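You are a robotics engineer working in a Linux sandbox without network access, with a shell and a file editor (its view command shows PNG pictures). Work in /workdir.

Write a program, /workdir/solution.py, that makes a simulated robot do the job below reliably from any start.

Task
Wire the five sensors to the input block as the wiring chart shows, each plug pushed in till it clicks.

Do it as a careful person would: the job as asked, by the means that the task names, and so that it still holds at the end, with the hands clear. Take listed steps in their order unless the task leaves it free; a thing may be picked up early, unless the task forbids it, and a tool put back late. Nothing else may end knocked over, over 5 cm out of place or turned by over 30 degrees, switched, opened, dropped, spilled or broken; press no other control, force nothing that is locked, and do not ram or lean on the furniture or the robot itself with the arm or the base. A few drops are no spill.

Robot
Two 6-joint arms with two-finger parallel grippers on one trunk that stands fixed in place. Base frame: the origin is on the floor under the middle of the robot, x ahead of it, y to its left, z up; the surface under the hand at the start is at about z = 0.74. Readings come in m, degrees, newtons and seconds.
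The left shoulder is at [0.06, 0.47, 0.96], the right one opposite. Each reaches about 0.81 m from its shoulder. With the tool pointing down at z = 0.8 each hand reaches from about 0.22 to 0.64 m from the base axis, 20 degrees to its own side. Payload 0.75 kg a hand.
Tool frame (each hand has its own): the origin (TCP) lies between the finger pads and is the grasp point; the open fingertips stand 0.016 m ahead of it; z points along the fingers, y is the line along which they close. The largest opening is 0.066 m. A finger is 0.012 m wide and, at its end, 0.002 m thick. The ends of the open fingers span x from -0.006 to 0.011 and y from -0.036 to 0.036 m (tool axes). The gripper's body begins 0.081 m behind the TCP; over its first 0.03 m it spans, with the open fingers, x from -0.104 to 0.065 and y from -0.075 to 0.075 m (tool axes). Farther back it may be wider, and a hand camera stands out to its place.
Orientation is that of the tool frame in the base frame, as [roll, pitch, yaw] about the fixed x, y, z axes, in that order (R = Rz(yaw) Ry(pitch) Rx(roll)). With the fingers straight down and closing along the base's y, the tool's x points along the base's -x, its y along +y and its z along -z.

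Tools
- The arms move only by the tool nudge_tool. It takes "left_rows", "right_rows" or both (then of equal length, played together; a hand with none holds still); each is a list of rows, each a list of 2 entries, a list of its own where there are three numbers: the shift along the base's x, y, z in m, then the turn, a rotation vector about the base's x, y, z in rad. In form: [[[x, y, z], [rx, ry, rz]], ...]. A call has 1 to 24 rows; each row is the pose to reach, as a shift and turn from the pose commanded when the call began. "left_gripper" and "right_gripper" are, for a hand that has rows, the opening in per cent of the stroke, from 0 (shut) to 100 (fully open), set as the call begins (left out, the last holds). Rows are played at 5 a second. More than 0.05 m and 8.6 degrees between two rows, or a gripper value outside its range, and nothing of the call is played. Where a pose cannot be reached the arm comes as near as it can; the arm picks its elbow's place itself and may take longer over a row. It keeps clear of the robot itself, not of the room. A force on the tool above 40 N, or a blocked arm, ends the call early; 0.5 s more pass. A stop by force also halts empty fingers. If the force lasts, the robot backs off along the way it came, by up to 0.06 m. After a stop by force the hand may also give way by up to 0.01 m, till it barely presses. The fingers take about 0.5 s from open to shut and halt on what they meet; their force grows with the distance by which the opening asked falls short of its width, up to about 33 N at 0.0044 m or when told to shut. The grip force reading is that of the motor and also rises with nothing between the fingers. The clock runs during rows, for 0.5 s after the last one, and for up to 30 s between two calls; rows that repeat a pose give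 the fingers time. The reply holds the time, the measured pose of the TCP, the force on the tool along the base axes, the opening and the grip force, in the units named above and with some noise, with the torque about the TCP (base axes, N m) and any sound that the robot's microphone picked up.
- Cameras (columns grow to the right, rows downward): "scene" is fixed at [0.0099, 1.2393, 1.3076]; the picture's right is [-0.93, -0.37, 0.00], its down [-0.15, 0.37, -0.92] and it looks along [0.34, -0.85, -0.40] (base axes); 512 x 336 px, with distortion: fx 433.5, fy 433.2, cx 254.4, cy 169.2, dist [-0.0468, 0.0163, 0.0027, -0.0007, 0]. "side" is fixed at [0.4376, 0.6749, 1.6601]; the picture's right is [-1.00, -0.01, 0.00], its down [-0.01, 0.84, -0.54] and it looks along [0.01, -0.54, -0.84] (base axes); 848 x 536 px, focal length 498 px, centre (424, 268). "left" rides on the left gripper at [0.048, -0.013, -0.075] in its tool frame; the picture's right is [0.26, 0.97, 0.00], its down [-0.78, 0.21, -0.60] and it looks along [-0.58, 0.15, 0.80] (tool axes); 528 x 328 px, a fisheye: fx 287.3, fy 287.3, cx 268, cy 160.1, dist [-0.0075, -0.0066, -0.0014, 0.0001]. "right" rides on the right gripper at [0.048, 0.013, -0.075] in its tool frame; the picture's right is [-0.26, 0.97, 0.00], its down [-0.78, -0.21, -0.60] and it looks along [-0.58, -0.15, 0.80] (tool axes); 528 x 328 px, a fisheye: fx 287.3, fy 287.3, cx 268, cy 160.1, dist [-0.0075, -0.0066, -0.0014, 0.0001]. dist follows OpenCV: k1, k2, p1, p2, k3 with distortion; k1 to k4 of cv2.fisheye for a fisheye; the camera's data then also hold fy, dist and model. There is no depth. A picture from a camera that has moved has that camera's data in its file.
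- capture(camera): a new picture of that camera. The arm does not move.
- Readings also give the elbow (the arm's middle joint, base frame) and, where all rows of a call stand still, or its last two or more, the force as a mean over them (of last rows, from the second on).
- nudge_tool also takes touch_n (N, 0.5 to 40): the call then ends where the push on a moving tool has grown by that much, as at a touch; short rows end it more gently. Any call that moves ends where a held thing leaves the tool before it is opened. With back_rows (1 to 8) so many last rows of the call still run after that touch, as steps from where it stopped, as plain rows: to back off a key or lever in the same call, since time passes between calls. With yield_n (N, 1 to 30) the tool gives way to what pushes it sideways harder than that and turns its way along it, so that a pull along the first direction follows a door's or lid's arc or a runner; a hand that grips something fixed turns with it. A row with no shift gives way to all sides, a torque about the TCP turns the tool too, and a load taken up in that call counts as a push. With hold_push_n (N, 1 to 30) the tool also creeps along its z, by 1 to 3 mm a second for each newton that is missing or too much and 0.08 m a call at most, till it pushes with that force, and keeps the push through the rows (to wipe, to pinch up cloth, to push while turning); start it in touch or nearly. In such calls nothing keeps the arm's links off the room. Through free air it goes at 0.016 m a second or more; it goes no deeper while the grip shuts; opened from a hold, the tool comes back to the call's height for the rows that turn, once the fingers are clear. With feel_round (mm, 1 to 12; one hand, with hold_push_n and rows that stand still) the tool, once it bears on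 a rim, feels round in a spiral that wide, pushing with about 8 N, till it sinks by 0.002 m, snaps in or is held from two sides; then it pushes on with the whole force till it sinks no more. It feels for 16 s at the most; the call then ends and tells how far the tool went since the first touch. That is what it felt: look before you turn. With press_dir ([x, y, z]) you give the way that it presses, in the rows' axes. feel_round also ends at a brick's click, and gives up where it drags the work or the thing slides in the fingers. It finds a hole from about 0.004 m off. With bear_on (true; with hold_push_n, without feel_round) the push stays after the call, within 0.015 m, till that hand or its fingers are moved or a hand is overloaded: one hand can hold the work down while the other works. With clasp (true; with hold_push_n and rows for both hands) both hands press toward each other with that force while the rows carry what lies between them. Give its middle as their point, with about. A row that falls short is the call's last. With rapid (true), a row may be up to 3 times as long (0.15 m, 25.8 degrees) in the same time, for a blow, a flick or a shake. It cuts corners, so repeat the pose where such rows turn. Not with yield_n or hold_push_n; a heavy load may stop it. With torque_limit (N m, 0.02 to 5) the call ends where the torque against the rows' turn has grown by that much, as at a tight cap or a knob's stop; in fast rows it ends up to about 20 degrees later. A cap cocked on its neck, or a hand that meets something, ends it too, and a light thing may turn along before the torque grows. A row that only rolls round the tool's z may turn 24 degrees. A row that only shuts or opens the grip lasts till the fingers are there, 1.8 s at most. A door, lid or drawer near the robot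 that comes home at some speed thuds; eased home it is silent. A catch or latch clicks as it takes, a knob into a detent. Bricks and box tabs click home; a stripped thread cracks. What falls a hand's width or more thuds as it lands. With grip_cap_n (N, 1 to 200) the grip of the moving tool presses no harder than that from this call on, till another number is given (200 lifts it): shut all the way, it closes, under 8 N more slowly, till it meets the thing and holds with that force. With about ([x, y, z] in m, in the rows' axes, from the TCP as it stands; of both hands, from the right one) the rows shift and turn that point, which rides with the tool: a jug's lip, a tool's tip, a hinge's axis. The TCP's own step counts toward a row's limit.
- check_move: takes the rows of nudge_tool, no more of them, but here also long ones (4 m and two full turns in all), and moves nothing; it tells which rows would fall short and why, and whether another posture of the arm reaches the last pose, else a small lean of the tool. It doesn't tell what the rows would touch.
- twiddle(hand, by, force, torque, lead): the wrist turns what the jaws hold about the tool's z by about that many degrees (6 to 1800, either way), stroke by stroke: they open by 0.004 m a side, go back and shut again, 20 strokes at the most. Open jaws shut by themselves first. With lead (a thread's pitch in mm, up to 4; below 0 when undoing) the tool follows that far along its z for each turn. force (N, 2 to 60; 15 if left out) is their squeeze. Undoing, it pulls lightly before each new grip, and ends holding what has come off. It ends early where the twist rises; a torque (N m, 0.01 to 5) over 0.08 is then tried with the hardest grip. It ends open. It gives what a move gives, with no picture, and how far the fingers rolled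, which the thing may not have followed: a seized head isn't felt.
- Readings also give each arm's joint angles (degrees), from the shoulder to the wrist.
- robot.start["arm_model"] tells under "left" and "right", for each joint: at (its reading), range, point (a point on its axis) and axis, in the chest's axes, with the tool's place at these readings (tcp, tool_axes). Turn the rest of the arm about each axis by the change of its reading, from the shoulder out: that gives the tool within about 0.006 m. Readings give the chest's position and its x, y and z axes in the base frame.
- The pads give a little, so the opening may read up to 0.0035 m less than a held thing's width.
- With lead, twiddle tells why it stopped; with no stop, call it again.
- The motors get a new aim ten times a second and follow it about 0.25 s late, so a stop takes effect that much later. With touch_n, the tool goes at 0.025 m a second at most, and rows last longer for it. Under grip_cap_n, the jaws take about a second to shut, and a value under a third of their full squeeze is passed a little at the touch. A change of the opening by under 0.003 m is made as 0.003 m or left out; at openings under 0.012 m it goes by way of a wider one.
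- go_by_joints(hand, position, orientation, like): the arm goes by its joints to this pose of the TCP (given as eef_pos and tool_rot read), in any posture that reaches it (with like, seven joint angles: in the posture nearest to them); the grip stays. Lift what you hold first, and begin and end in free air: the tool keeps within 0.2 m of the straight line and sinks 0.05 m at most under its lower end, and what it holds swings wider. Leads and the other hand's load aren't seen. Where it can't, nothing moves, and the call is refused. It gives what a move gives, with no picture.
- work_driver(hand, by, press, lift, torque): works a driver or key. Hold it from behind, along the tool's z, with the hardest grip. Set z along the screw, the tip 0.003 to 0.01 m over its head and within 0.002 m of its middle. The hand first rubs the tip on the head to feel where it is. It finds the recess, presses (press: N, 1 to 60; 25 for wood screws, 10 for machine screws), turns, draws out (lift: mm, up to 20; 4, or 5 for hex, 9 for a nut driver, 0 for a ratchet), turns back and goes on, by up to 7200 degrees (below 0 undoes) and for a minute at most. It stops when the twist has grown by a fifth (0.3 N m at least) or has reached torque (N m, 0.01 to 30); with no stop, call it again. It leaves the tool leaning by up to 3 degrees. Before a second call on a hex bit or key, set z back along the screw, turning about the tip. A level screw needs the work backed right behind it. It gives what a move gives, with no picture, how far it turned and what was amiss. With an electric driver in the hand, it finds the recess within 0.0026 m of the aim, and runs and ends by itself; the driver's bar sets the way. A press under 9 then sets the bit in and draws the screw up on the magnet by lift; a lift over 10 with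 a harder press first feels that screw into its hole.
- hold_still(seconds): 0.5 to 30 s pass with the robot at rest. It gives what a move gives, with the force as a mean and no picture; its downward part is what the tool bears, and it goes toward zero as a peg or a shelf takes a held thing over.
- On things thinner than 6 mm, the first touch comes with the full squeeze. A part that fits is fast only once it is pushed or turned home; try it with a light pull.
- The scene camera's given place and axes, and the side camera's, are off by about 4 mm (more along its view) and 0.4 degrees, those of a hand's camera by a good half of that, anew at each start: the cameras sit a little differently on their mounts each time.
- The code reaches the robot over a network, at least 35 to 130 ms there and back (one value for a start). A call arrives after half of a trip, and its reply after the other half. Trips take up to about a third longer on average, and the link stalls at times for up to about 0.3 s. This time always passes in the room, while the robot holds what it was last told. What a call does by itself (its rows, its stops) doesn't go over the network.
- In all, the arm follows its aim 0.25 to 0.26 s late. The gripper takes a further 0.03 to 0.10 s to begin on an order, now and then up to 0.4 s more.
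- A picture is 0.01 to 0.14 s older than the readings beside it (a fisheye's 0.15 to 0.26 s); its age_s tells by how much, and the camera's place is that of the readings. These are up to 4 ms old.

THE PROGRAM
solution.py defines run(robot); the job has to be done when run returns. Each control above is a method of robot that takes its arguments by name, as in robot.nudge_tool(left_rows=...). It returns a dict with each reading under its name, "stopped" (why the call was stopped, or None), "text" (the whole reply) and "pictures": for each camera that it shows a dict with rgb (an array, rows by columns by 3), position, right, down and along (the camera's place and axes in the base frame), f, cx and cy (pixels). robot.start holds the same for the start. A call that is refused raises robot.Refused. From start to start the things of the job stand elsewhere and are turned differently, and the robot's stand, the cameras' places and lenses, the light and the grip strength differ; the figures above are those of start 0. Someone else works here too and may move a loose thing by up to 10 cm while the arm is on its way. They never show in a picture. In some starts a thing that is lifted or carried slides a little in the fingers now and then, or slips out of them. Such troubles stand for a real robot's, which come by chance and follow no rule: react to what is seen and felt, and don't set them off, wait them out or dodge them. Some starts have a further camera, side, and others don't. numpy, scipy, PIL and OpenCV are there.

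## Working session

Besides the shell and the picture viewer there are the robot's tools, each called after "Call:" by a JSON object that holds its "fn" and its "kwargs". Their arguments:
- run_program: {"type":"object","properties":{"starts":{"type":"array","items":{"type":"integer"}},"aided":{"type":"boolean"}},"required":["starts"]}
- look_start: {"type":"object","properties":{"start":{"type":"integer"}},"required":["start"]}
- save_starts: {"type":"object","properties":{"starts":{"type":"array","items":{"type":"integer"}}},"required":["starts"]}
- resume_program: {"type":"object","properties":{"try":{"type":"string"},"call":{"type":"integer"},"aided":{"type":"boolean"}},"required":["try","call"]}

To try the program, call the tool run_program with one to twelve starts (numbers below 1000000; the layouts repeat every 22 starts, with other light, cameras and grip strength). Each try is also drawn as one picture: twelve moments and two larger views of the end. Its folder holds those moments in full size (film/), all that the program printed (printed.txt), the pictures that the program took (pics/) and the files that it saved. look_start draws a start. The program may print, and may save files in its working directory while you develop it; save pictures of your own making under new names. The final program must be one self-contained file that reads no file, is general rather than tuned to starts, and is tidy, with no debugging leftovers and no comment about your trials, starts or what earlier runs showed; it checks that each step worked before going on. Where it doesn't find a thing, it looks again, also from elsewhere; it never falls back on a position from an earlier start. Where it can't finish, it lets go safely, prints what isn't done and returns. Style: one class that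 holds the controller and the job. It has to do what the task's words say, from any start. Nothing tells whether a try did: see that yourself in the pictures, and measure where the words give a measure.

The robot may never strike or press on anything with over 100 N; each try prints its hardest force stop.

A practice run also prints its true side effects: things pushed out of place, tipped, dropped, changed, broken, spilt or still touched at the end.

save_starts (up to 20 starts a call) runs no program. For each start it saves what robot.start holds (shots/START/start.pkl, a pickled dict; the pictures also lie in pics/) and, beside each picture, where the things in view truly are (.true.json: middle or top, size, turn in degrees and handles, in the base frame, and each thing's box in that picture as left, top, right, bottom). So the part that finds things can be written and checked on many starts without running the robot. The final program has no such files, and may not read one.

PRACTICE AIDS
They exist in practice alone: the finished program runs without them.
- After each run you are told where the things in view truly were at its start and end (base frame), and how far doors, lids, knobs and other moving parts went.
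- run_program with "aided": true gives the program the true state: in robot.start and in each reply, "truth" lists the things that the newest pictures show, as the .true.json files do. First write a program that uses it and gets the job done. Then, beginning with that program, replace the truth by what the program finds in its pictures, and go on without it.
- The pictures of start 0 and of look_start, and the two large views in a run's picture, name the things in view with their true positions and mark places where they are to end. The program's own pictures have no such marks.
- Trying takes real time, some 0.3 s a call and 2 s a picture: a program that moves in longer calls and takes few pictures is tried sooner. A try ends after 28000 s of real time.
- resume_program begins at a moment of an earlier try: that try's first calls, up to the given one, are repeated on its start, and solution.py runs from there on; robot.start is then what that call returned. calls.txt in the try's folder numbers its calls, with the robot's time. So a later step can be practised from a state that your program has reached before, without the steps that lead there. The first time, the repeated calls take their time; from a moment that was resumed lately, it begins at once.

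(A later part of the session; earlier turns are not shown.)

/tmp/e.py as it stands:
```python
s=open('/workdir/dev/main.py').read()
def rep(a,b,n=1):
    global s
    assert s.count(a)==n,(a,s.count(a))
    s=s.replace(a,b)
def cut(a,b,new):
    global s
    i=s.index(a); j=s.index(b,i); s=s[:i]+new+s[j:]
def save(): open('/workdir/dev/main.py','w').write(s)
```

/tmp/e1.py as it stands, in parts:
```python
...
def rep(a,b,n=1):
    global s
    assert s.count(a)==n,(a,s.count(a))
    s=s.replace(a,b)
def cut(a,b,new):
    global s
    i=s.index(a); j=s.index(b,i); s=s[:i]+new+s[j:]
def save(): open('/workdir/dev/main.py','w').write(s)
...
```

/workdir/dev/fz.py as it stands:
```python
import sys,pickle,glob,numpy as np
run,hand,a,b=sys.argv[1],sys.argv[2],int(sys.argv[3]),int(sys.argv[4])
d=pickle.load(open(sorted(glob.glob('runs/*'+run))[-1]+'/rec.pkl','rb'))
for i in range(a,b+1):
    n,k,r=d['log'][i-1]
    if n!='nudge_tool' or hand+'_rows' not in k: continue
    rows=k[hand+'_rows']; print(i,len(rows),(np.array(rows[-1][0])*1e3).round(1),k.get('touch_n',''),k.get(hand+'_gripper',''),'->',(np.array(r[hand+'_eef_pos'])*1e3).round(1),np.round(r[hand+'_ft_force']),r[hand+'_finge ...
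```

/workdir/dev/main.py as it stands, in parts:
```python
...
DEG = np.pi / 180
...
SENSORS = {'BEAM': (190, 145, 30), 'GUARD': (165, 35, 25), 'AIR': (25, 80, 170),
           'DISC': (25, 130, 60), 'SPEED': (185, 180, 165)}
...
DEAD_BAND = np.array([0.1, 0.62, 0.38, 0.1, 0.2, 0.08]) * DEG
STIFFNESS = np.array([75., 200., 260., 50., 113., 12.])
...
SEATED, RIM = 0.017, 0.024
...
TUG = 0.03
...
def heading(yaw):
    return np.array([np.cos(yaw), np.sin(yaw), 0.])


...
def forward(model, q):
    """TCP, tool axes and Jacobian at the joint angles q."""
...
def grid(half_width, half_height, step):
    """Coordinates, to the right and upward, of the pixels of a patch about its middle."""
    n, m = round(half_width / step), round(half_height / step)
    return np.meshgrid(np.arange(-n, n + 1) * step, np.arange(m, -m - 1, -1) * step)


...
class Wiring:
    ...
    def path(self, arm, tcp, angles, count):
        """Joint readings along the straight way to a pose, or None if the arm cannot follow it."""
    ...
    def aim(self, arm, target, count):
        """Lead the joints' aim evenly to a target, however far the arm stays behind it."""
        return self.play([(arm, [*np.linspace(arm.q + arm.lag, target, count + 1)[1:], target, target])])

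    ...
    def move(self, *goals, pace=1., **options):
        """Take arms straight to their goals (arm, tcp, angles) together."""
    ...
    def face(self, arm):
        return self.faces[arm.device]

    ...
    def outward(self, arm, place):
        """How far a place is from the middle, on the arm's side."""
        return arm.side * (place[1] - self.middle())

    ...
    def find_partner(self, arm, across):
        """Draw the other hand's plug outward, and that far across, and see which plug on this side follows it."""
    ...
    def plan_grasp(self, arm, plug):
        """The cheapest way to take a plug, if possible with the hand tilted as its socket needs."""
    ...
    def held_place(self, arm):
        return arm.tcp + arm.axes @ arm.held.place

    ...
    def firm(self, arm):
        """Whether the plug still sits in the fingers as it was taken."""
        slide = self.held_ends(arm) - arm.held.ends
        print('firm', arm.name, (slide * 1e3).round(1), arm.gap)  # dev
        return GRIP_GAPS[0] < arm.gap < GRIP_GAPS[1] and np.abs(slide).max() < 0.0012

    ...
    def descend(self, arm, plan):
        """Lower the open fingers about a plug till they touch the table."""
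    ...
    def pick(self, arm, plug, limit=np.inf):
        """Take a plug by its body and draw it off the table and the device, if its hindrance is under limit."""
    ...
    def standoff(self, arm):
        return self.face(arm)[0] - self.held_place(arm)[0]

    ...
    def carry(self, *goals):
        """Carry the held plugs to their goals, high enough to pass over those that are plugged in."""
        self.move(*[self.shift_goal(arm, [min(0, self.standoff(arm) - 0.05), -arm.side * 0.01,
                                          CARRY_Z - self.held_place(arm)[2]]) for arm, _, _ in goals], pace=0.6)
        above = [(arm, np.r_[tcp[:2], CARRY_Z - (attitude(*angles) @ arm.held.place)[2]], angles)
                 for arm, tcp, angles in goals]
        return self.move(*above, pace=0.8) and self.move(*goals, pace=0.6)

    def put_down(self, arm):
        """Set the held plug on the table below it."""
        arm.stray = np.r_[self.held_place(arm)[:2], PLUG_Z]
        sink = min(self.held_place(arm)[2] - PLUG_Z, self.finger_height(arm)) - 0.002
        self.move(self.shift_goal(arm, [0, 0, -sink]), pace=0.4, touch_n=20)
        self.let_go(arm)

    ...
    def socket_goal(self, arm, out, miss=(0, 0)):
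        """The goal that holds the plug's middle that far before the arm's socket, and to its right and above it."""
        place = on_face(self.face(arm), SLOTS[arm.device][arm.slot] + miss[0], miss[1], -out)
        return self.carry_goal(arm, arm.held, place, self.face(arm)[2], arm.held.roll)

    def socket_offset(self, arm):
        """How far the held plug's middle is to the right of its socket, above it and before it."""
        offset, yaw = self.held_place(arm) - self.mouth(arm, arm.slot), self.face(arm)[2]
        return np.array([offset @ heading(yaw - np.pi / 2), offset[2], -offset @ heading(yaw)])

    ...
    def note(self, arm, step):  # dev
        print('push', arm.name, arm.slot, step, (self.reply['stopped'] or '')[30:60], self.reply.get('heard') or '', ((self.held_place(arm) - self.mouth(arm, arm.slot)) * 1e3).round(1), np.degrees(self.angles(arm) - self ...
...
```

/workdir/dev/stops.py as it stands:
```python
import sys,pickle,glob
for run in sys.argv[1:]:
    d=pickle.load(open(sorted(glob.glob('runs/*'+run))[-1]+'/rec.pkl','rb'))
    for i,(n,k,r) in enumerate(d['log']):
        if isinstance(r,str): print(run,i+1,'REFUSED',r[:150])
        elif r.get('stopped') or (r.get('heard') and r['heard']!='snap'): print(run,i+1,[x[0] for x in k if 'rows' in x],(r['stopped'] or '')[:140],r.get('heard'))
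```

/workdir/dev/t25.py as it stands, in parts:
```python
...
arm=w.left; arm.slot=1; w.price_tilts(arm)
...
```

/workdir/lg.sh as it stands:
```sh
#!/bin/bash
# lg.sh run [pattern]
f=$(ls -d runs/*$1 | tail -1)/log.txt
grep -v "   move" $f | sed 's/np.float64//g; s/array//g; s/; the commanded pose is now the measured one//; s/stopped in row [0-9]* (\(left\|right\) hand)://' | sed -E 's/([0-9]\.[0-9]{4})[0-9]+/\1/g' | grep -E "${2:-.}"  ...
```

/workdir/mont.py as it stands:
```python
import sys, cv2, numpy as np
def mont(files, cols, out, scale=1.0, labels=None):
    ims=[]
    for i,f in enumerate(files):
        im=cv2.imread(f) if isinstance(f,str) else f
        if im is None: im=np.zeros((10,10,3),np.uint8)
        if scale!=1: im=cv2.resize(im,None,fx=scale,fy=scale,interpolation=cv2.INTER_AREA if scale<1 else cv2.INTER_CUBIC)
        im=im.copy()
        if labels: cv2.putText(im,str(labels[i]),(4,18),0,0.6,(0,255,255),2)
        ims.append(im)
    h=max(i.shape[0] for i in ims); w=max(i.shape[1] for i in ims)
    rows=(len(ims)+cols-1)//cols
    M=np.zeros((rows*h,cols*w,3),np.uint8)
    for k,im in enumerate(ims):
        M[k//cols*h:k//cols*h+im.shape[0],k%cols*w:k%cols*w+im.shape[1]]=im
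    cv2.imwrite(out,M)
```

```bash
cd /workdir && python3 dev/fz.py 016_start21 left 114 123; echo; python3 dev/fz.py 016_start21 left 47 55; echo; python3 dev/fz.py 016_start13 right 109 119; echo;  python3 dev/fz.py 016_start13 left 127 134; echo; python3 dev/fz.py 016_start21 left 434 444
```

```text
114 8 [-13.4 -19.7 -52. ]  36.36363636363636 -> [431.3 501.3 828.6] [1. 0. 3.] 0.0242  
115 4 [  0.5   6.7 -38.5] 20  -> [431.4 505.6 789.8] [2. 0. 3.] 0.0242  
116 5 [ -0.5   4.3 -17.8] 20  -> [430.9 510.2 772.6] [ 2. -1.  3.] 0.0242  
117 4 [ -0.1   1.4 -10.6] 20  -> [430.2 512.2 761.7] [ 0. -0.  4.] 0.0242  
118 3 [ 1.3  0.4 -5.4] 20  -> [431.7 512.4 758.2] [-2. -1. 11.] 0.0245  
119 3 [-0.5  0.4 -2.7] 20  -> [432.  512.5 758.1] [-2. -2. 17.] 0.0248  
120 3 [-0.6  0.4 -2.7] 20  -> [432.5 512.8 758. ] [-4. -3. 23.] 0.0251  
121 3 [-0.5  0.4 -2.6] 20  -> [432.8 512.9 757.8] [-5. -3. 32.] 0.0254  
122 2 [0. 0. 0.]  0.0 -> [430.1 512.1 758.1] [-2. -0.  8.] 0.0192 stopped in row 1 (left hand): the force on the tool passed its limit a 
123 2 [0. 0. 0.]  36.36363636363636 -> [430.2 512.1 758.3] [ 2. -1.  1.] 0.0242  

47 4 [ -3.1   2.2 -49.6]  36.36363636363636 -> [564.2 413.8 834. ] [ 0. -1.  2.] 0.0242  
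48 5 [ 13.5   5.4 -37.8] 20  -> [572.1 420.6 792.2] [-9.  1.  2.] 0.0242  
49 5 [  5.1   3.5 -17.7] 20  -> [577.7 423.  774.6] [-7.  1.  2.] 0.0242  
50 4 [  1.7   2.9 -10.1] 20  -> [580.2 426.1 764.1] [-10.   0.   3.] 0.0242  
51 3 [ 0.5  0.8 -5.6] 20  -> [581.1 427.  760.5] [-12.   1.   7.] 0.0245  
52 3 [ 0.5  0.5 -2.5] 20  -> [581.3 427.  760.4] [-12.   1.   9.] 0.0248  
53 2 [0. 0. 0.]  0.0 -> [581.7 427.1 759.8] [-9.  0.  8.] 0.0121  
55 4 [-6.2 -5.6 26.9]  0 -> [576.2 425.3 771. ] [ 9. -2. -5.] 0.0121  

109 9 [-19.6  32.2 -44.7]  31.060606060606062 -> [382.4 -43.9 828.6] [-6. -9.  0.] 0.0209  
110 4 [  3.8 -15.  -39.6] 20  -> [388.2 -56.9 793.6] [1. 3. 3.] 0.0209  
111 5 [ -0.9  -4.  -19.1] 20  -> [386.7 -62.8 772.4] [-5. -6.  2.] 0.0209  
112 4 [ 1.3 -0.8 -8.1] 20  -> [386.3 -63.6 764.7] [-2. -2.  2.] 0.0209  
113 3 [ 2.5 -1.9 -6.3] 20  -> [389.1 -63.4 761.6] [-1.  2.  8.] 0.0203  
114 3 [ 0.1 -0.8 -2.5] 20  -> [389.3 -63.4 761.3] [-0.  4. 12.] 0.02  
115 3 [ 0.1 -0.8 -2.5] 20  -> [389.4 -63.3 761.2] [-4. -0. 14.] 0.02  
116 3 [ 0.1 -0.8 -2.5] 20  -> [389.4 -63.1 760.6] [-1.  2. 16.] 0.02  
117 2 [0. 0. 0.]  0.0 -> [391.4 -62.9 761.3] [ 1.  5. 16.] 0.0125  
119 4 [ 0.7 12.2 32.7]  0 -> [390.  -62.1 768.1] [-1. -3. -4.] 0.0125  

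127 8 [-18.3 -17.9 -52.9]  36.36363636363636 -> [370.8 544.2 830.7] [2. 0. 3.] 0.0238  
128 4 [  1.3   7.9 -40. ] 20  -> [373.8 550.2 791.8] [1. 0. 3.] 0.0238  
129 5 [ -1.    4.2 -19.1] 20  -> [372.3 553.6 771.4] [ 1. -0.  3.] 0.0238  
130 4 [ 6.7  3.7 -6.8] 20  -> [374.  557.4 763.1] [-5. -2.  3.] 0.0238  
131 3 [-6.9 -1.  -8.5] 20  -> [374.3 558.  757.4] [ 1. -1. 10.] 0.0238  
132 2 [0. 0. 0.]  0.0 -> [370.3 558.  757.1] [-5. -1. 18.] 0.0125  

434 8 [-15.3 -18.1 -46.2]  31.060606060606062 -> [463.5 373.8 828.6] [-7.  3.  1.] 0.0208  
435 4 [ -1.8   9.7 -41.5] 20  -> [463.6 380.9 789.7] [-2.  0.  3.] 0.0208  
436 5 [  1.7   3.2 -17.6] 20  -> [467.4 383.5 773.7] [ 2. -2.  4.] 0.0208  
437 4 [ -2.    2.3 -11.6] 20  -> [467.7 385.2 765.2] [ 0. -0.  7.] 0.022  
438 4 [ 3.1  0.  -6.6] 20  -> [470.  388.  759.8] [-7.  2. 14.] 0.0214  
439 3 [-1.5  0.9 -3.2] 20  -> [470.5 388.  759.5] [-1. -1. 17.] 0.0211  
440 3 [-1.5  0.9 -3.2] 20  -> [470.5 388.4 759.2] [-3.  0. 22.] 0.0208  
441 3 [-1.5  0.9 -3.2] 20  -> [470.7 388.4 758.7] [-4. -0. 26.] 0.0208  
442 2 [0. 0. 0.]  0.0 -> [474.1 387.5 758.9] [-1. -0. 22.] 0.0121  
```

View /workdir/runs/016_start21/film.png

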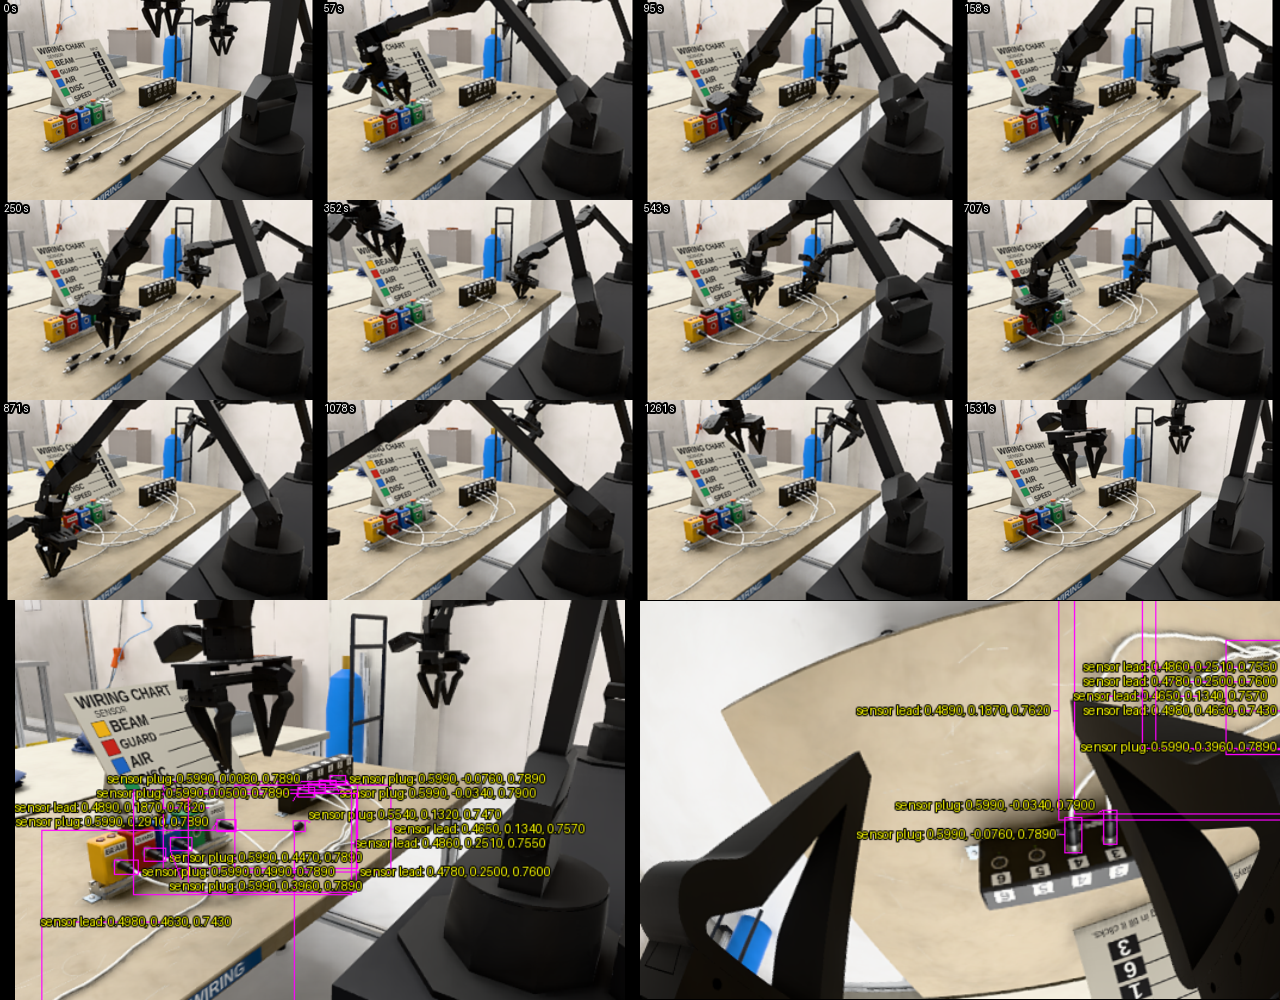

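```bash
cd /workdir && cp dev/main.py dev/main_v4.py && cat /tmp/e.py - > /tmp/e1.py <<'EOF'
cut('''    def descend(self, arm, plan):''','''    def pick(self''','''    def descend(self, arm, plan):
        """Lower the open fingers about a plug till they touch the table; False where they stop on something."""
        free = max(self.reply[arm.name + '_ft_force'][2], 2)
        for rise, slack, pace in ((0.032, 0.006, 0.7), (0.014, 0.0035, 0.3), (0.004, 0.0035, 0.25), (-0.002, 0.0018, 0.25)):
            for again in range(3):
                self.move((arm, plan.tcp + rise * plan.up, plan.angles), pace=pace, touch_n=20)
                height, force = arm.tcp[2] - plan.tcp[2], self.reply[arm.name + '_ft_force'][2]
                if again: print('  deeper', rise, round(height, 4), round(force - free))  # dev
                if height < rise + slack or force > free + 6:
                    break
            if height > max(rise, 0) + max(slack, 0.0035):
                return False
        return True

''')
rep("for again in range(3):","for again in range(3):")
rep('''        ahead = heading(self.face(arm)[2])
        for roll in -arm.side * np.arange(0, most + 1, 3) * DEG:
''','''        ahead = heading(self.face(arm)[2])
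        for roll in -arm.side * np.arange(0, most + 1 if held.tilt > 5 * DEG else 0, 3) * DEG:
''')
rep("touch_n=16","touch_n=26")
rep('''60 * max(0, back - 0.21)
                + 0.6''','''60 * max(0, back - 0.21)
                - 150 * max(0, 0.05 - back) + 0.6''')
cut('''    @staticmethod
    def best_aim''','''    def note(self''','''    @staticmethod
    def best_aim(arm):
        """Where beside a socket's measured middle the pin is likeliest to enter, going by this arm's tries."""
        spots = np.dstack(grid(0.004, 0.004, 0.00025)).reshape(-1, 2)
        near = lambda spot, spread: np.exp(-0.5 * np.sum((spots - spot) ** 2, 1) / spread ** 2)
        belief = near(0, 0.0014)
        for spot, entered, held in arm.tries:
            blame = 0.9 if held is arm.held else 0.5
            belief *= 0.3 + 0.7 * near(spot, 0.0015) if entered else 1 - blame * near(spot, 0.0014)
        return spots[belief.argmax()]

    def push(self, arm):
        """Steer the plug into its socket and push ever harder till it clicks; a plug on the rim is not forced.

        Gives 'click', 'rim', or 'stuck' where the hand went on past the rim without a click.
        """
        ahead, miss, clicks = heading(self.face(arm)[2]), self.best_aim(arm), self.clicks

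        def joints(out):
            way = self.path(*self.socket_goal(arm, out, miss), 2)
            return way[-1] if way else arm.q

        jacobian = forward(arm.model, joints(0.02) + arm.offset)[2]
        lead = np.clip(np.linalg.solve(jacobian, np.r_[ahead, 0, 0, 0]) / 0.5, -1, 1) * DEAD_BAND
        for out in (0.033, 0.0305, 0.028):
            self.aim(arm, joints(out) + lead, 2)
            lead += 0.55 * np.clip(joints(out) - arm.q, -0.5 * DEG, 0.5 * DEG)
            self.note(arm, out)  # dev
        offsets = [self.socket_offset(arm)]
        for force in (0, 5, 10, 14, 18, 22, 26, 30, 33):
            if self.clicks > clicks or self.reply['stopped'] or (force > 14 and offsets[-1][2] > RIM):
                break
            load = jacobian[:3].T @ ahead * force / STIFFNESS
            self.aim(arm, joints(np.clip(offsets[-1][2] - 0.0015, 0.012, 0.022)) + lead + load, 3)
            offsets.append(self.socket_offset(arm))
            self.note(arm, force)  # dev
        self.aim(arm, arm.q, 2)
        inside = [offset for offset in offsets if offset[2] < RIM - 0.001]
        result = 'click' if self.clicks > clicks else 'stuck' if inside and inside[-1][2] < RIM - 0.003 else 'rim'
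        if result != 'stuck':
            arm.tries.append(((inside if result == 'click' and inside else offsets)[0][:2], result == 'click', arm.held))
        print('try', arm.name, (miss * 1e3).round(1), ((inside or offsets)[0] * 1e3).round(1), result, round(offsets[-1][2], 4), force)  # dev
        return result

''')
cut('''        for _ in range(4):
            if self.push(arm):''','''    def plug_in''','''        for _ in range(4):
            result = self.push(arm)
            if result == 'click':
                return True
            print('NO CLICK', arm.name, result)  # dev
            for out in (0.05, 0.037):
                self.move(self.socket_goal(arm, out), pace=0.3)
            if result == 'stuck' or not self.firm(arm):
                break
        return False

''')
cut('''        across = 0
        for limit in''','''        self.put_down(other)
        self.missed.append''','''        plug, across = arm.plugs[0] if len(arm.plugs) == 1 == len(SENSORS) - len(arm.filled) else None, 0
        for turn, limit in enumerate((1.5, 2.5, 4.5, 6.5, 9)):
            if turn or not plug:
                plug = self.find_partner(arm, across)
            if plug and self.plan_grasp(arm, plug).hindrance < limit:
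                if any(self.pick(arm, plug, limit + extra) for extra in (1, 3)):
                    return
            if self.outward(other, self.held_place(other)) > 0.5:
                break
            back = np.clip(0.26 - self.face(arm)[0] + plug.place[0], 0.08, 0.2) if plug else 0.13
            across = np.clip(self.standoff(other) - back, -TUG, TUG)
''')
save()
EOF
python3 /tmp/e1.py && python3 -c "
import sys; sys.path.insert(0,'dev'); import main" && cat dev/t25.py && cat dev/t16.py
```

```text
import sys; sys.path.insert(0,'dev'); from t16 import *
w,d=wiring('015_start9'); print(w.faces)
v=[v for v in d['views'] if v.call==37][0]; top=top_view(v,w.faces,np.array([0.35,0.25,PLUG_Z]),(0.17,0.22))
arm=w.left; arm.slot=1; w.price_tilts(arm)
for p in find_plugs(top):
    g=w.plan_grasp(arm,p); print(p.place.round(3),round(p.yaw/DEG),round(g.hindrance,2),round(g.price,2),np.degrees(g.angles).round(),g.opening,round(w.ease(arm,p),2))
for x in np.arange(0.205,0.27,0.01):
    g=w.plan_grasp(arm,Record(place=np.array([x,0.4,PLUG_Z]),yaw=90*DEG,top=top)); print(round(x,3),round(g.hindrance,2),round(g.price,2),g.price<99 and (np.degrees(g.angles).round(),g.opening))
import sys,pickle; sys.path.insert(0,'dev'); sys.path.insert(0,'.')
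import main; from main import *; import rec
def wiring(run):
    d=rec.load(run); r=Record(start=d['start']); w=Wiring(r); w.faces=d['extra']['faces']; w.chart=d['extra']['chart']
    for arm,a in zip(w.arms,d['extra']['arms']):
        for k in ('offset','mount','twist','free','camera'): setattr(arm,k,a.get(k))
    w.read(d['start']); return w,d
if __name__=='__main__':
  w,d=wiring(sys.argv[1]); arm=w.right; arm.slot=int(sys.argv[2]); print(w.faces,w.chart,np.degrees(arm.offset).round(1))
  model=arm.model; span=np.linalg.norm(model.points[[1,4]]-model.points[2],axis=1).sum(); print(span, model.points.round(3), model.tcp, np.degrees(model.low), np.degrees(model.high))
  for tilt in range(10,65,5):
    line=''
    for roll in range(10,70,5):
        held=Record(place=TIP-[0,0,0.006]+0.004*attitude(0,tilt*DEG,0)[0],tilt=tilt*DEG)
        _,tcp,an=w.carry_goal(arm,held,w.mouth(arm,arm.slot)-[SEATED,0,0],w.face(arm)[2],roll*DEG)
        t=tcp+[0.008,0,0]; wrist=t+attitude(*an)@model.axes.T@(model.points[4]-model.tcp)
        way=w.path(Record(model=model,q=model.q,offset=0,tcp=model.tcp,axes=model.axes),t,an,5)
        line+=f" {'c' if w.clear(tcp,an,0.024,0.002) else '-'}{(span-np.linalg.norm(wrist-model.points[1]))*1e3:4.0f}/{way[-1][4]/DEG if way else 0:3.0f}"
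    print(tilt,line)
```

Call:
{"fn": "run_program", "kwargs": {"starts": [21,0,5,6], "aided": true}}

```text
start 21: the program ran to its end; ended at 651 s after 438 calls; force stops 0; side effects: none; picture: runs/017_start21/film.png
truly, at the start (base frame, m): sensor lead middle [0.419, 0.118, 0.743]; sensor plug middle [0.401, 0.452, 0.747], turned 3.0 degrees; sensor plug middle [0.436, -0.216, 0.747], turned -176.0 degrees; sensor lead middle [0.536, 0.233, 0.743]; sensor plug middle [0.488, 0.561, 0.746], turned -179.0 degrees; sensor plug middle [0.601, -0.095, 0.746], turned 8.0 degrees; sensor lead middle [0.486, 0.155, 0.743]; sensor plug middle [0.48, 0.49, 0.747], turned 0.0 degrees; sensor plug middle [0.49, -0.18, 0.747], turned -179.0 degrees; sensor lead middle [0.526, 0.193, 0.744]; sensor plug middle [0.521, 0.527, 0.746], turned -176.0 degrees; sensor plug middle [0.521, -0.141, 0.746], turned -1.0 degrees; sensor lead middle [0.562, 0.098, 0.744]; sensor plug middle [0.582, 0.432, 0.746], turned 180.0 degrees; sensor plug middle [0.543, -0.236, 0.746], turned -3.0 degrees
truly, at the end (base frame, m): sensor lead middle [0.483, 0.093, 0.764]; sensor plug middle [0.6, 0.343, 0.789], turned -35.0 degrees; sensor plug middle [0.599, -0.16, 0.789], turned 100.0 degrees; sensor lead middle [0.486, 0.247, 0.756]; sensor plug middle [0.599, 0.499, 0.789], turned 55.0 degrees; sensor plug middle [0.599, 0.008, 0.789], turned -93.0 degrees; sensor lead middle [0.492, 0.189, 0.759]; sensor plug middle [0.599, 0.447, 0.789], turned -56.0 degrees; sensor plug middle [0.599, -0.076, 0.789], turned -99.0 degrees; sensor lead middle [0.478, 0.153, 0.757]; sensor plug middle [0.599, 0.291, 0.79], turned 87.0 degrees; sensor plug middle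 [0.599, -0.034, 0.789], turned 92.0 degrees; sensor lead middle [0.462, 0.186, 0.756]; sensor plug middle [0.599, 0.395, 0.789], turned 85.0 degrees; sensor plug middle [0.599, 0.05, 0.789], turned -93.0 degrees
[71] LAY DOWN right [ 0.44  -0.277  0.765]
[82] stray right [ 0.439 -0.278  0.747] [ 0.438 -0.288  0.747]
[159] LAY DOWN right [ 0.455 -0.157  0.765]
[170] stray right [ 0.456 -0.157  0.747] [ 0.453 -0.16   0.747]
[251] LAY DOWN right [ 0.455 -0.157  0.765]
[262] stray right [ 0.456 -0.158  0.747] [ 0.459 -0.16   0.747]

start 0: the program ran to its end; ended at 611 s after 409 calls; force stops 0; side effects: none; picture: runs/017_start0/film.png
truly, at the start (base frame, m): sensor lead middle [0.353, 0.096, 0.744]; sensor plug middle [0.396, 0.426, 0.746], turned 170.0 degrees; sensor plug middle [0.34, -0.238, 0.746], turned -2.0 degrees; sensor lead middle [0.368, 0.173, 0.743]; sensor plug middle [0.346, 0.498, 0.747], turned -11.0 degrees; sensor plug middle [0.387, -0.158, 0.747], turned -176.0 degrees; sensor lead middle [0.484, 0.014, 0.743]; sensor plug middle [0.526, 0.346, 0.747], turned 175.0 degrees; sensor plug middle [0.429, -0.316, 0.747], turned 172.0 degrees; sensor lead middle [0.405, 0.098, 0.743]; sensor plug middle [0.411, 0.432, 0.747], turned 178.0 degrees; sensor plug middle [0.399, -0.237, 0.747], turned -3.0 degrees; sensor lead middle [0.453, 0.078, 0.744]; sensor plug middle [0.449, 0.412, 0.746], turned 2.0 degrees; sensor plug middle [0.51, -0.242, 0.747], turned -145.0 degrees
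truly, at the end (base frame, m): sensor lead middle [0.445, 0.135, 0.761]; sensor plug middle [0.549, 0.397, 0.789], turned 84.0 degrees; sensor plug middle [0.548, -0.125, 0.789], turned 93.0 degrees; sensor lead middle [0.411, 0.073, 0.756]; sensor plug middle [0.548, 0.242, 0.789], turned -74.0 degrees; sensor plug middle [0.55, -0.084, 0.79], turned -96.0 degrees; sensor lead middle [0.501, 0.133, 0.756]; sensor plug middle [0.549, 0.345, 0.79], turned 87.0 degrees; sensor plug middle [0.549, 0.0, 0.79], turned -90.0 degrees; sensor lead middle [0.436, 0.049, 0.76]; sensor plug middle [0.549, 0.293, 0.79], turned -69.0 degrees; sensor plug middle [0.55, -0.21, 0.79], turned -162.0 degrees; sensor lead middle [0.441, 0.21, 0.757]; sensor plug middle [0.549, 0.449, 0.789], turned -86.0 degrees; sensor plug middle [0.55, -0.042, 0.79], turned -91.0 degrees
[176] NO CLICK right rim

start 5: the program ran to its end; ended at 566 s after 392 calls; force stops 0; side effects: none; picture: runs/017_start5/film.png
truly, at the start (base frame, m): sensor lead middle [0.314, -0.091, 0.744]; sensor plug middle [0.319, 0.239, 0.747], turned -178.0 degrees; sensor plug middle [0.352, -0.421, 0.746], turned 6.0 degrees; sensor lead middle [0.268, 0.062, 0.743]; sensor plug middle [0.254, 0.394, 0.747], turned -176.0 degrees; sensor plug middle [0.316, -0.264, 0.747], turned -165.0 degrees; sensor lead middle [0.306, -0.013, 0.743]; sensor plug middle [0.325, 0.319, 0.746], turned -1.0 degrees; sensor plug middle [0.286, -0.344, 0.746], turned -170.0 degrees; sensor lead middle [0.388, 0.07, 0.743]; sensor plug middle [0.358, 0.397, 0.747], turned -174.0 degrees; sensor plug middle [0.437, -0.254, 0.747], turned -8.0 degrees; sensor lead middle [0.42, 0.024, 0.744]; sensor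 plug middle [0.441, 0.357, 0.746], turned 176.0 degrees; sensor plug middle [0.401, -0.31, 0.746], turned -3.0 degrees; wiring chart middle [0.671, -0.004, 0.873], turned -78.0 degrees
truly, at the end (base frame, m): sensor lead middle [0.336, -0.057, 0.759]; sensor plug middle [0.449, 0.193, 0.789], turned -86.0 degrees; sensor plug middle [0.449, -0.31, 0.789], turned -98.0 degrees; sensor lead middle [0.346, 0.036, 0.765]; sensor plug middle [0.45, 0.297, 0.789], turned -85.0 degrees; sensor plug middle [0.449, -0.226, 0.79], turned -99.0 degrees; sensor lead middle [0.304, 0.001, 0.756]; sensor plug middle [0.449, 0.142, 0.789], turned -88.0 degrees; sensor plug middle [0.45, -0.184, 0.79], turned -91.0 degrees; sensor lead middle [0.343, 0.061, 0.756]; sensor plug middle [0.45, 0.245, 0.79], turned -85.0 degrees; sensor plug middle [0.449, -0.101, 0.79], turned 94.0 degrees; sensor lead middle [0.334, 0.102, 0.757]; sensor plug middle [0.45, 0.349, 0.79], turned -88.0 degrees; sensor plug middle [0.449, -0.142, 0.789], turned -96.0 degrees
[226] NO CLICK left rim

start 6: the program ran to its end; ended at 680 s after 439 calls; force stops 1, the hardest at 41 N; side effects: none; picture: runs/017_start6/film.png
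truly, at the start (base frame, m): sensor lead middle [0.31, 0.066, 0.743]; sensor plug middle [0.309, 0.401, 0.747], turned 0.0 degrees; sensor plug middle [0.311, -0.269, 0.747], turned -179.0 degrees; sensor lead middle [0.368, 0.121, 0.743]; sensor plug middle [0.371, 0.455, 0.747], turned -180.0 degrees; sensor plug middle [0.365, -0.214, 0.747], turned 180.0 degrees; sensor lead middle [0.415, 0.014, 0.743]; sensor plug middle [0.403, 0.349, 0.747], turned -174.0 degrees; sensor plug middle [0.426, -0.321, 0.747], turned -178.0 degrees; sensor lead middle [0.464, 0.156, 0.743]; sensor plug middle [0.46, 0.491, 0.746], turned 0.0 degrees; sensor plug middle [0.47, -0.178, 0.746], turned -173.0 degrees; sensor lead middle [0.467, 0.004, 0.744]; sensor plug middle [0.449, 0.337, 0.746], turned 0.0 degrees; sensor plug middle [0.498, -0.329, 0.746], turned -177.0 degrees; wiring chart middle [0.665, 0.094, 0.873], turned -92.0 degrees
truly, at the end (base frame, m): sensor lead middle [0.384, -0.007, 0.764]; sensor plug middle [0.499, 0.243, 0.789], turned -53.0 degrees; sensor plug middle [0.5, -0.26, 0.79], turned -99.0 degrees; sensor lead middle [0.373, 0.018, 0.757]; sensor plug middle [0.499, 0.192, 0.79], turned -86.0 degrees; sensor plug middle [0.5, -0.134, 0.79], turned -120.0 degrees; sensor lead middle [0.394, 0.079, 0.762]; sensor plug middle [0.499, 0.347, 0.789], turned -85.0 degrees; sensor plug middle [0.5, -0.176, 0.79], turned 143.0 degrees; sensor lead middle [0.398, 0.18, 0.763]; sensor plug middle [0.499, 0.4, 0.79], turned 87.0 degrees; sensor plug middle [0.499, -0.091, 0.79], turned -114.0 degrees; sensor lead middle [0.36, 0.131, 0.759]; sensor plug middle [0.499, 0.295, 0.79], turned -89.0 degrees; sensor plug middle [0.499, -0.05, 0.79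], turned -89.0 degrees; wiring chart middle [0.665, 0.094, 0.873], turned -92.0 degrees
[76] LAY DOWN right [ 0.336 -0.309  0.765]
[87] stray right [ 0.335 -0.309  0.747] [ 0.333 -0.313  0.747]
[314] LAY DOWN left [0.33  0.471 0.765]
[324] stray left [0.372 0.408 0.747] [0.371 0.427 0.747]
```

```bash
cd /workdir; python3 dev/stops.py 017_start6 017_start0 017_start5 017_start21 | cut -c1-150; ./lg.sh 017_start6 "=====|pick|lowest|deeper|place|tug|firm|try|LAY|MISSED|stray|TROUBLE|NO CLICK|Not|Stop" 160 | sed -n '/===== GUARD/,/===== DISC/p'; for s in 0 5 6 21; do ./lg.sh 017_start$s "deeper" | wc -l; done
```

```text
017_start6 316 ['l', 'r'] stopped in row 19 (left hand): the force on the tool passed its limit at 41 N (the readings are from after the stop); the co
[267] ===== GUARD 4
[285] pick left (([0.4019, 0.3563, 0.747 ]), 94, (0.74)) (0.0, (0.0), (([94., 10.,  0.]), (0.024)))
[291]   lowest -0.0008 gap 0.0125 [-4.  0. 10.]
[292]   place [-0.6 -1.2 10.7] ends [ 0.5 -5.2]
[298] tug [((0.0258), (0.667))]
[300] pick right (([ 0.4182, -0.2866,  0.747 ]), -86, (0.92)) (0.0, (0.0), (([-86.,  10.,   0.]), (0.024)))
[306]   lowest -0.0013 gap 0.0125 [-6. -4.  4.]
[307]   place [ 0.  -0.2 10.5] ends [-0.2 -0.7]
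[314] firm left [0.2 5.6] 0.0125
[314] LAY DOWN left [0.33  0.471 0.765]
[324] stray left [0.372 0.408 0.747] [0.371 0.427 0.747]
[326] pick left (([0.3716, 0.4267, 0.747 ]), 92, (0.93)) (0.0, (0.0), (([92., 10.,  0.]), (0.024)))
[332]   lowest -0.0011 gap 0.0118 [-2. -1. 15.]
[333]   place [-0.3 -2.2 10.7] ends [ 0.7 -0. ]
[340] firm left [-0.2 -0.2] 0.0118
[341] firm right [-0.2  0.1] 0.0125
[351] try left [0.2 0. ] [ 0.8 -0.4 21.9] click 0.015 26
[363] try right [0. 0.] [ 0.  -0.5 21.7] click 0.0145 26
[365] ===== DISC 6
0
0
0
4
```

```bash
cd /workdir && sed -n 1,40p show.py; python3 show.py 017_start6:285,292,314 c=3 s=1; grep -n "^\[31[4-9]\]" runs/017_start6/log.txt | sed 's/np.float64//g' | cut -c1-330
```

```text
import sys; sys.path.insert(0,'dev')
import rec,numpy as np
from mont import mont
# show.py run:call,call,a-b ...  [c=cols] [s=scale] [z=crop]
ims=[];lab=[];cols=3;sc=1;crop=0
for a in sys.argv[1:]:
    if a.startswith('c='): cols=int(a[2:]); continue
    if a.startswith('s='): sc=float(a[2:]); continue
    if a.startswith('z='): crop=1; continue
    run,sel=a.split(':'); d=rec.load(run)
    for t in sel.split(','):
        lo,hi=(t.split('-')+[t])[:2]
        for v in d['views']:
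            if int(lo)<=v.call<=int(hi): ims.append(v.rgb[::-1,::-1,::-1].astype(np.uint8)); lab.append(f'{run}:{v.call}{v.arm[0]}')
if crop: ims=[i[90:,150:380] for i in ims]
mont(ims,cols,'v/a.png',sc,lab)
290:[314] firm left [0.2 5.6] 0.0125
291:[314] LAY DOWN left [0.33  0.471 0.765]
292:[315]    move 1 True [('left', [0.465, 0.349, 0.825], [2.0, 10.0, -0.0], [0.3, 1.7, -2.0]), ('right', [0.454, -0.156, 0.825], [1.0, 10.0, -0.0], [-0.3, -1.8, -4.7])]  
293:[316]    move 1 False [('left', [0.33, 0.47, 0.825], [90.0, 10.0, 0.0], [41.1, -61.9, 18.0]), ('right', [0.33, -0.145, 0.825], [-90.0, 10.0, 0.0], [19.6, -1.4, 4.5])] stopped in row 19 (left hand): the force on the tool passed its limit at 41 N (the readings are from after the stop); the commanded pose is now the measured on
294:[317]    move 1 True [('left', [0.371, 0.409, 0.76], [70.0, 11.0, -5.0], [0.2, 8.7, -0.1])]  
295:[319]    move 1 True [('left', [0.366, 0.411, 0.792], [71.0, 11.0, -4.0], [-0.5, 1.9, -0.6])]  
```

View /workdir/v/a.png

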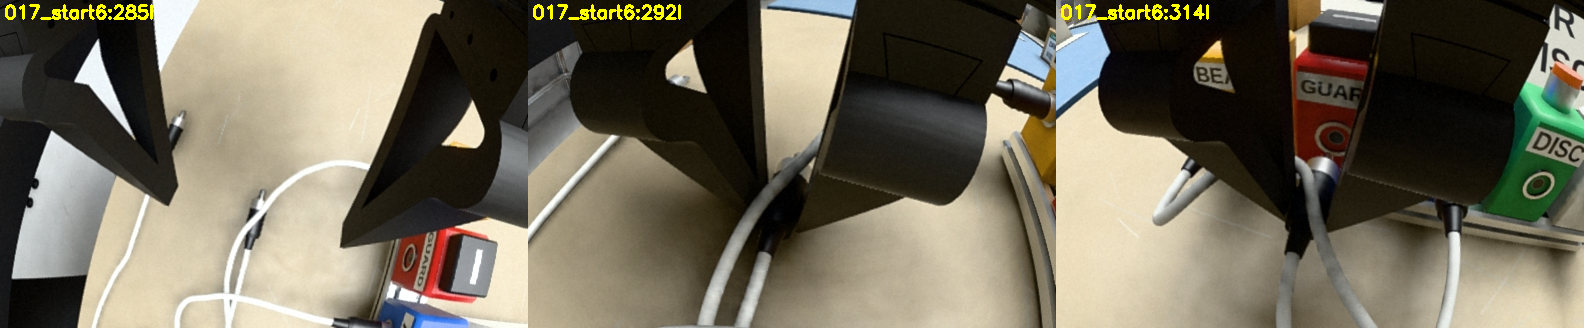

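```bash
cd /workdir && cat /tmp/e.py - > /tmp/e1.py <<'EOF'
rep('''        """Whether the plug still sits in the fingers as it was taken."""''','''        """Whether the plug still sits in the fingers as it was taken; a lead may hide one of its ends."""''')
rep("np.abs(slide).max() < 0.0012","np.abs(slide).min() < 0.001")
rep("ahead = np.clip(ends.mean(), -0.003, 0.003)","ahead = np.clip(np.median([*ends, 0]), -0.003, 0.003)")
rep('''    def carry(self, *goals):''','''    def carry(self, *goals, **options):''')
rep("return self.move(*above, pace=0.8) and self.move(*goals, pace=0.6)","return self.move(*above, pace=0.8, **options) and self.move(*goals, pace=0.6, **options)")
rep('''        self.carry(*goals)
        self.put_down(arm)''','''        self.carry(*goals, touch_n=28)
        self.put_down(arm)''')
rep('''            raise RuntimeError('the plugs could not be brought to their sockets')
''','''            return self.put_down(next((arm for arm in arms if arm.name in str(self.reply['stopped'])), arms[0]))
''')
save()
EOF
python3 /tmp/e1.py
```

```text
(no output)
```

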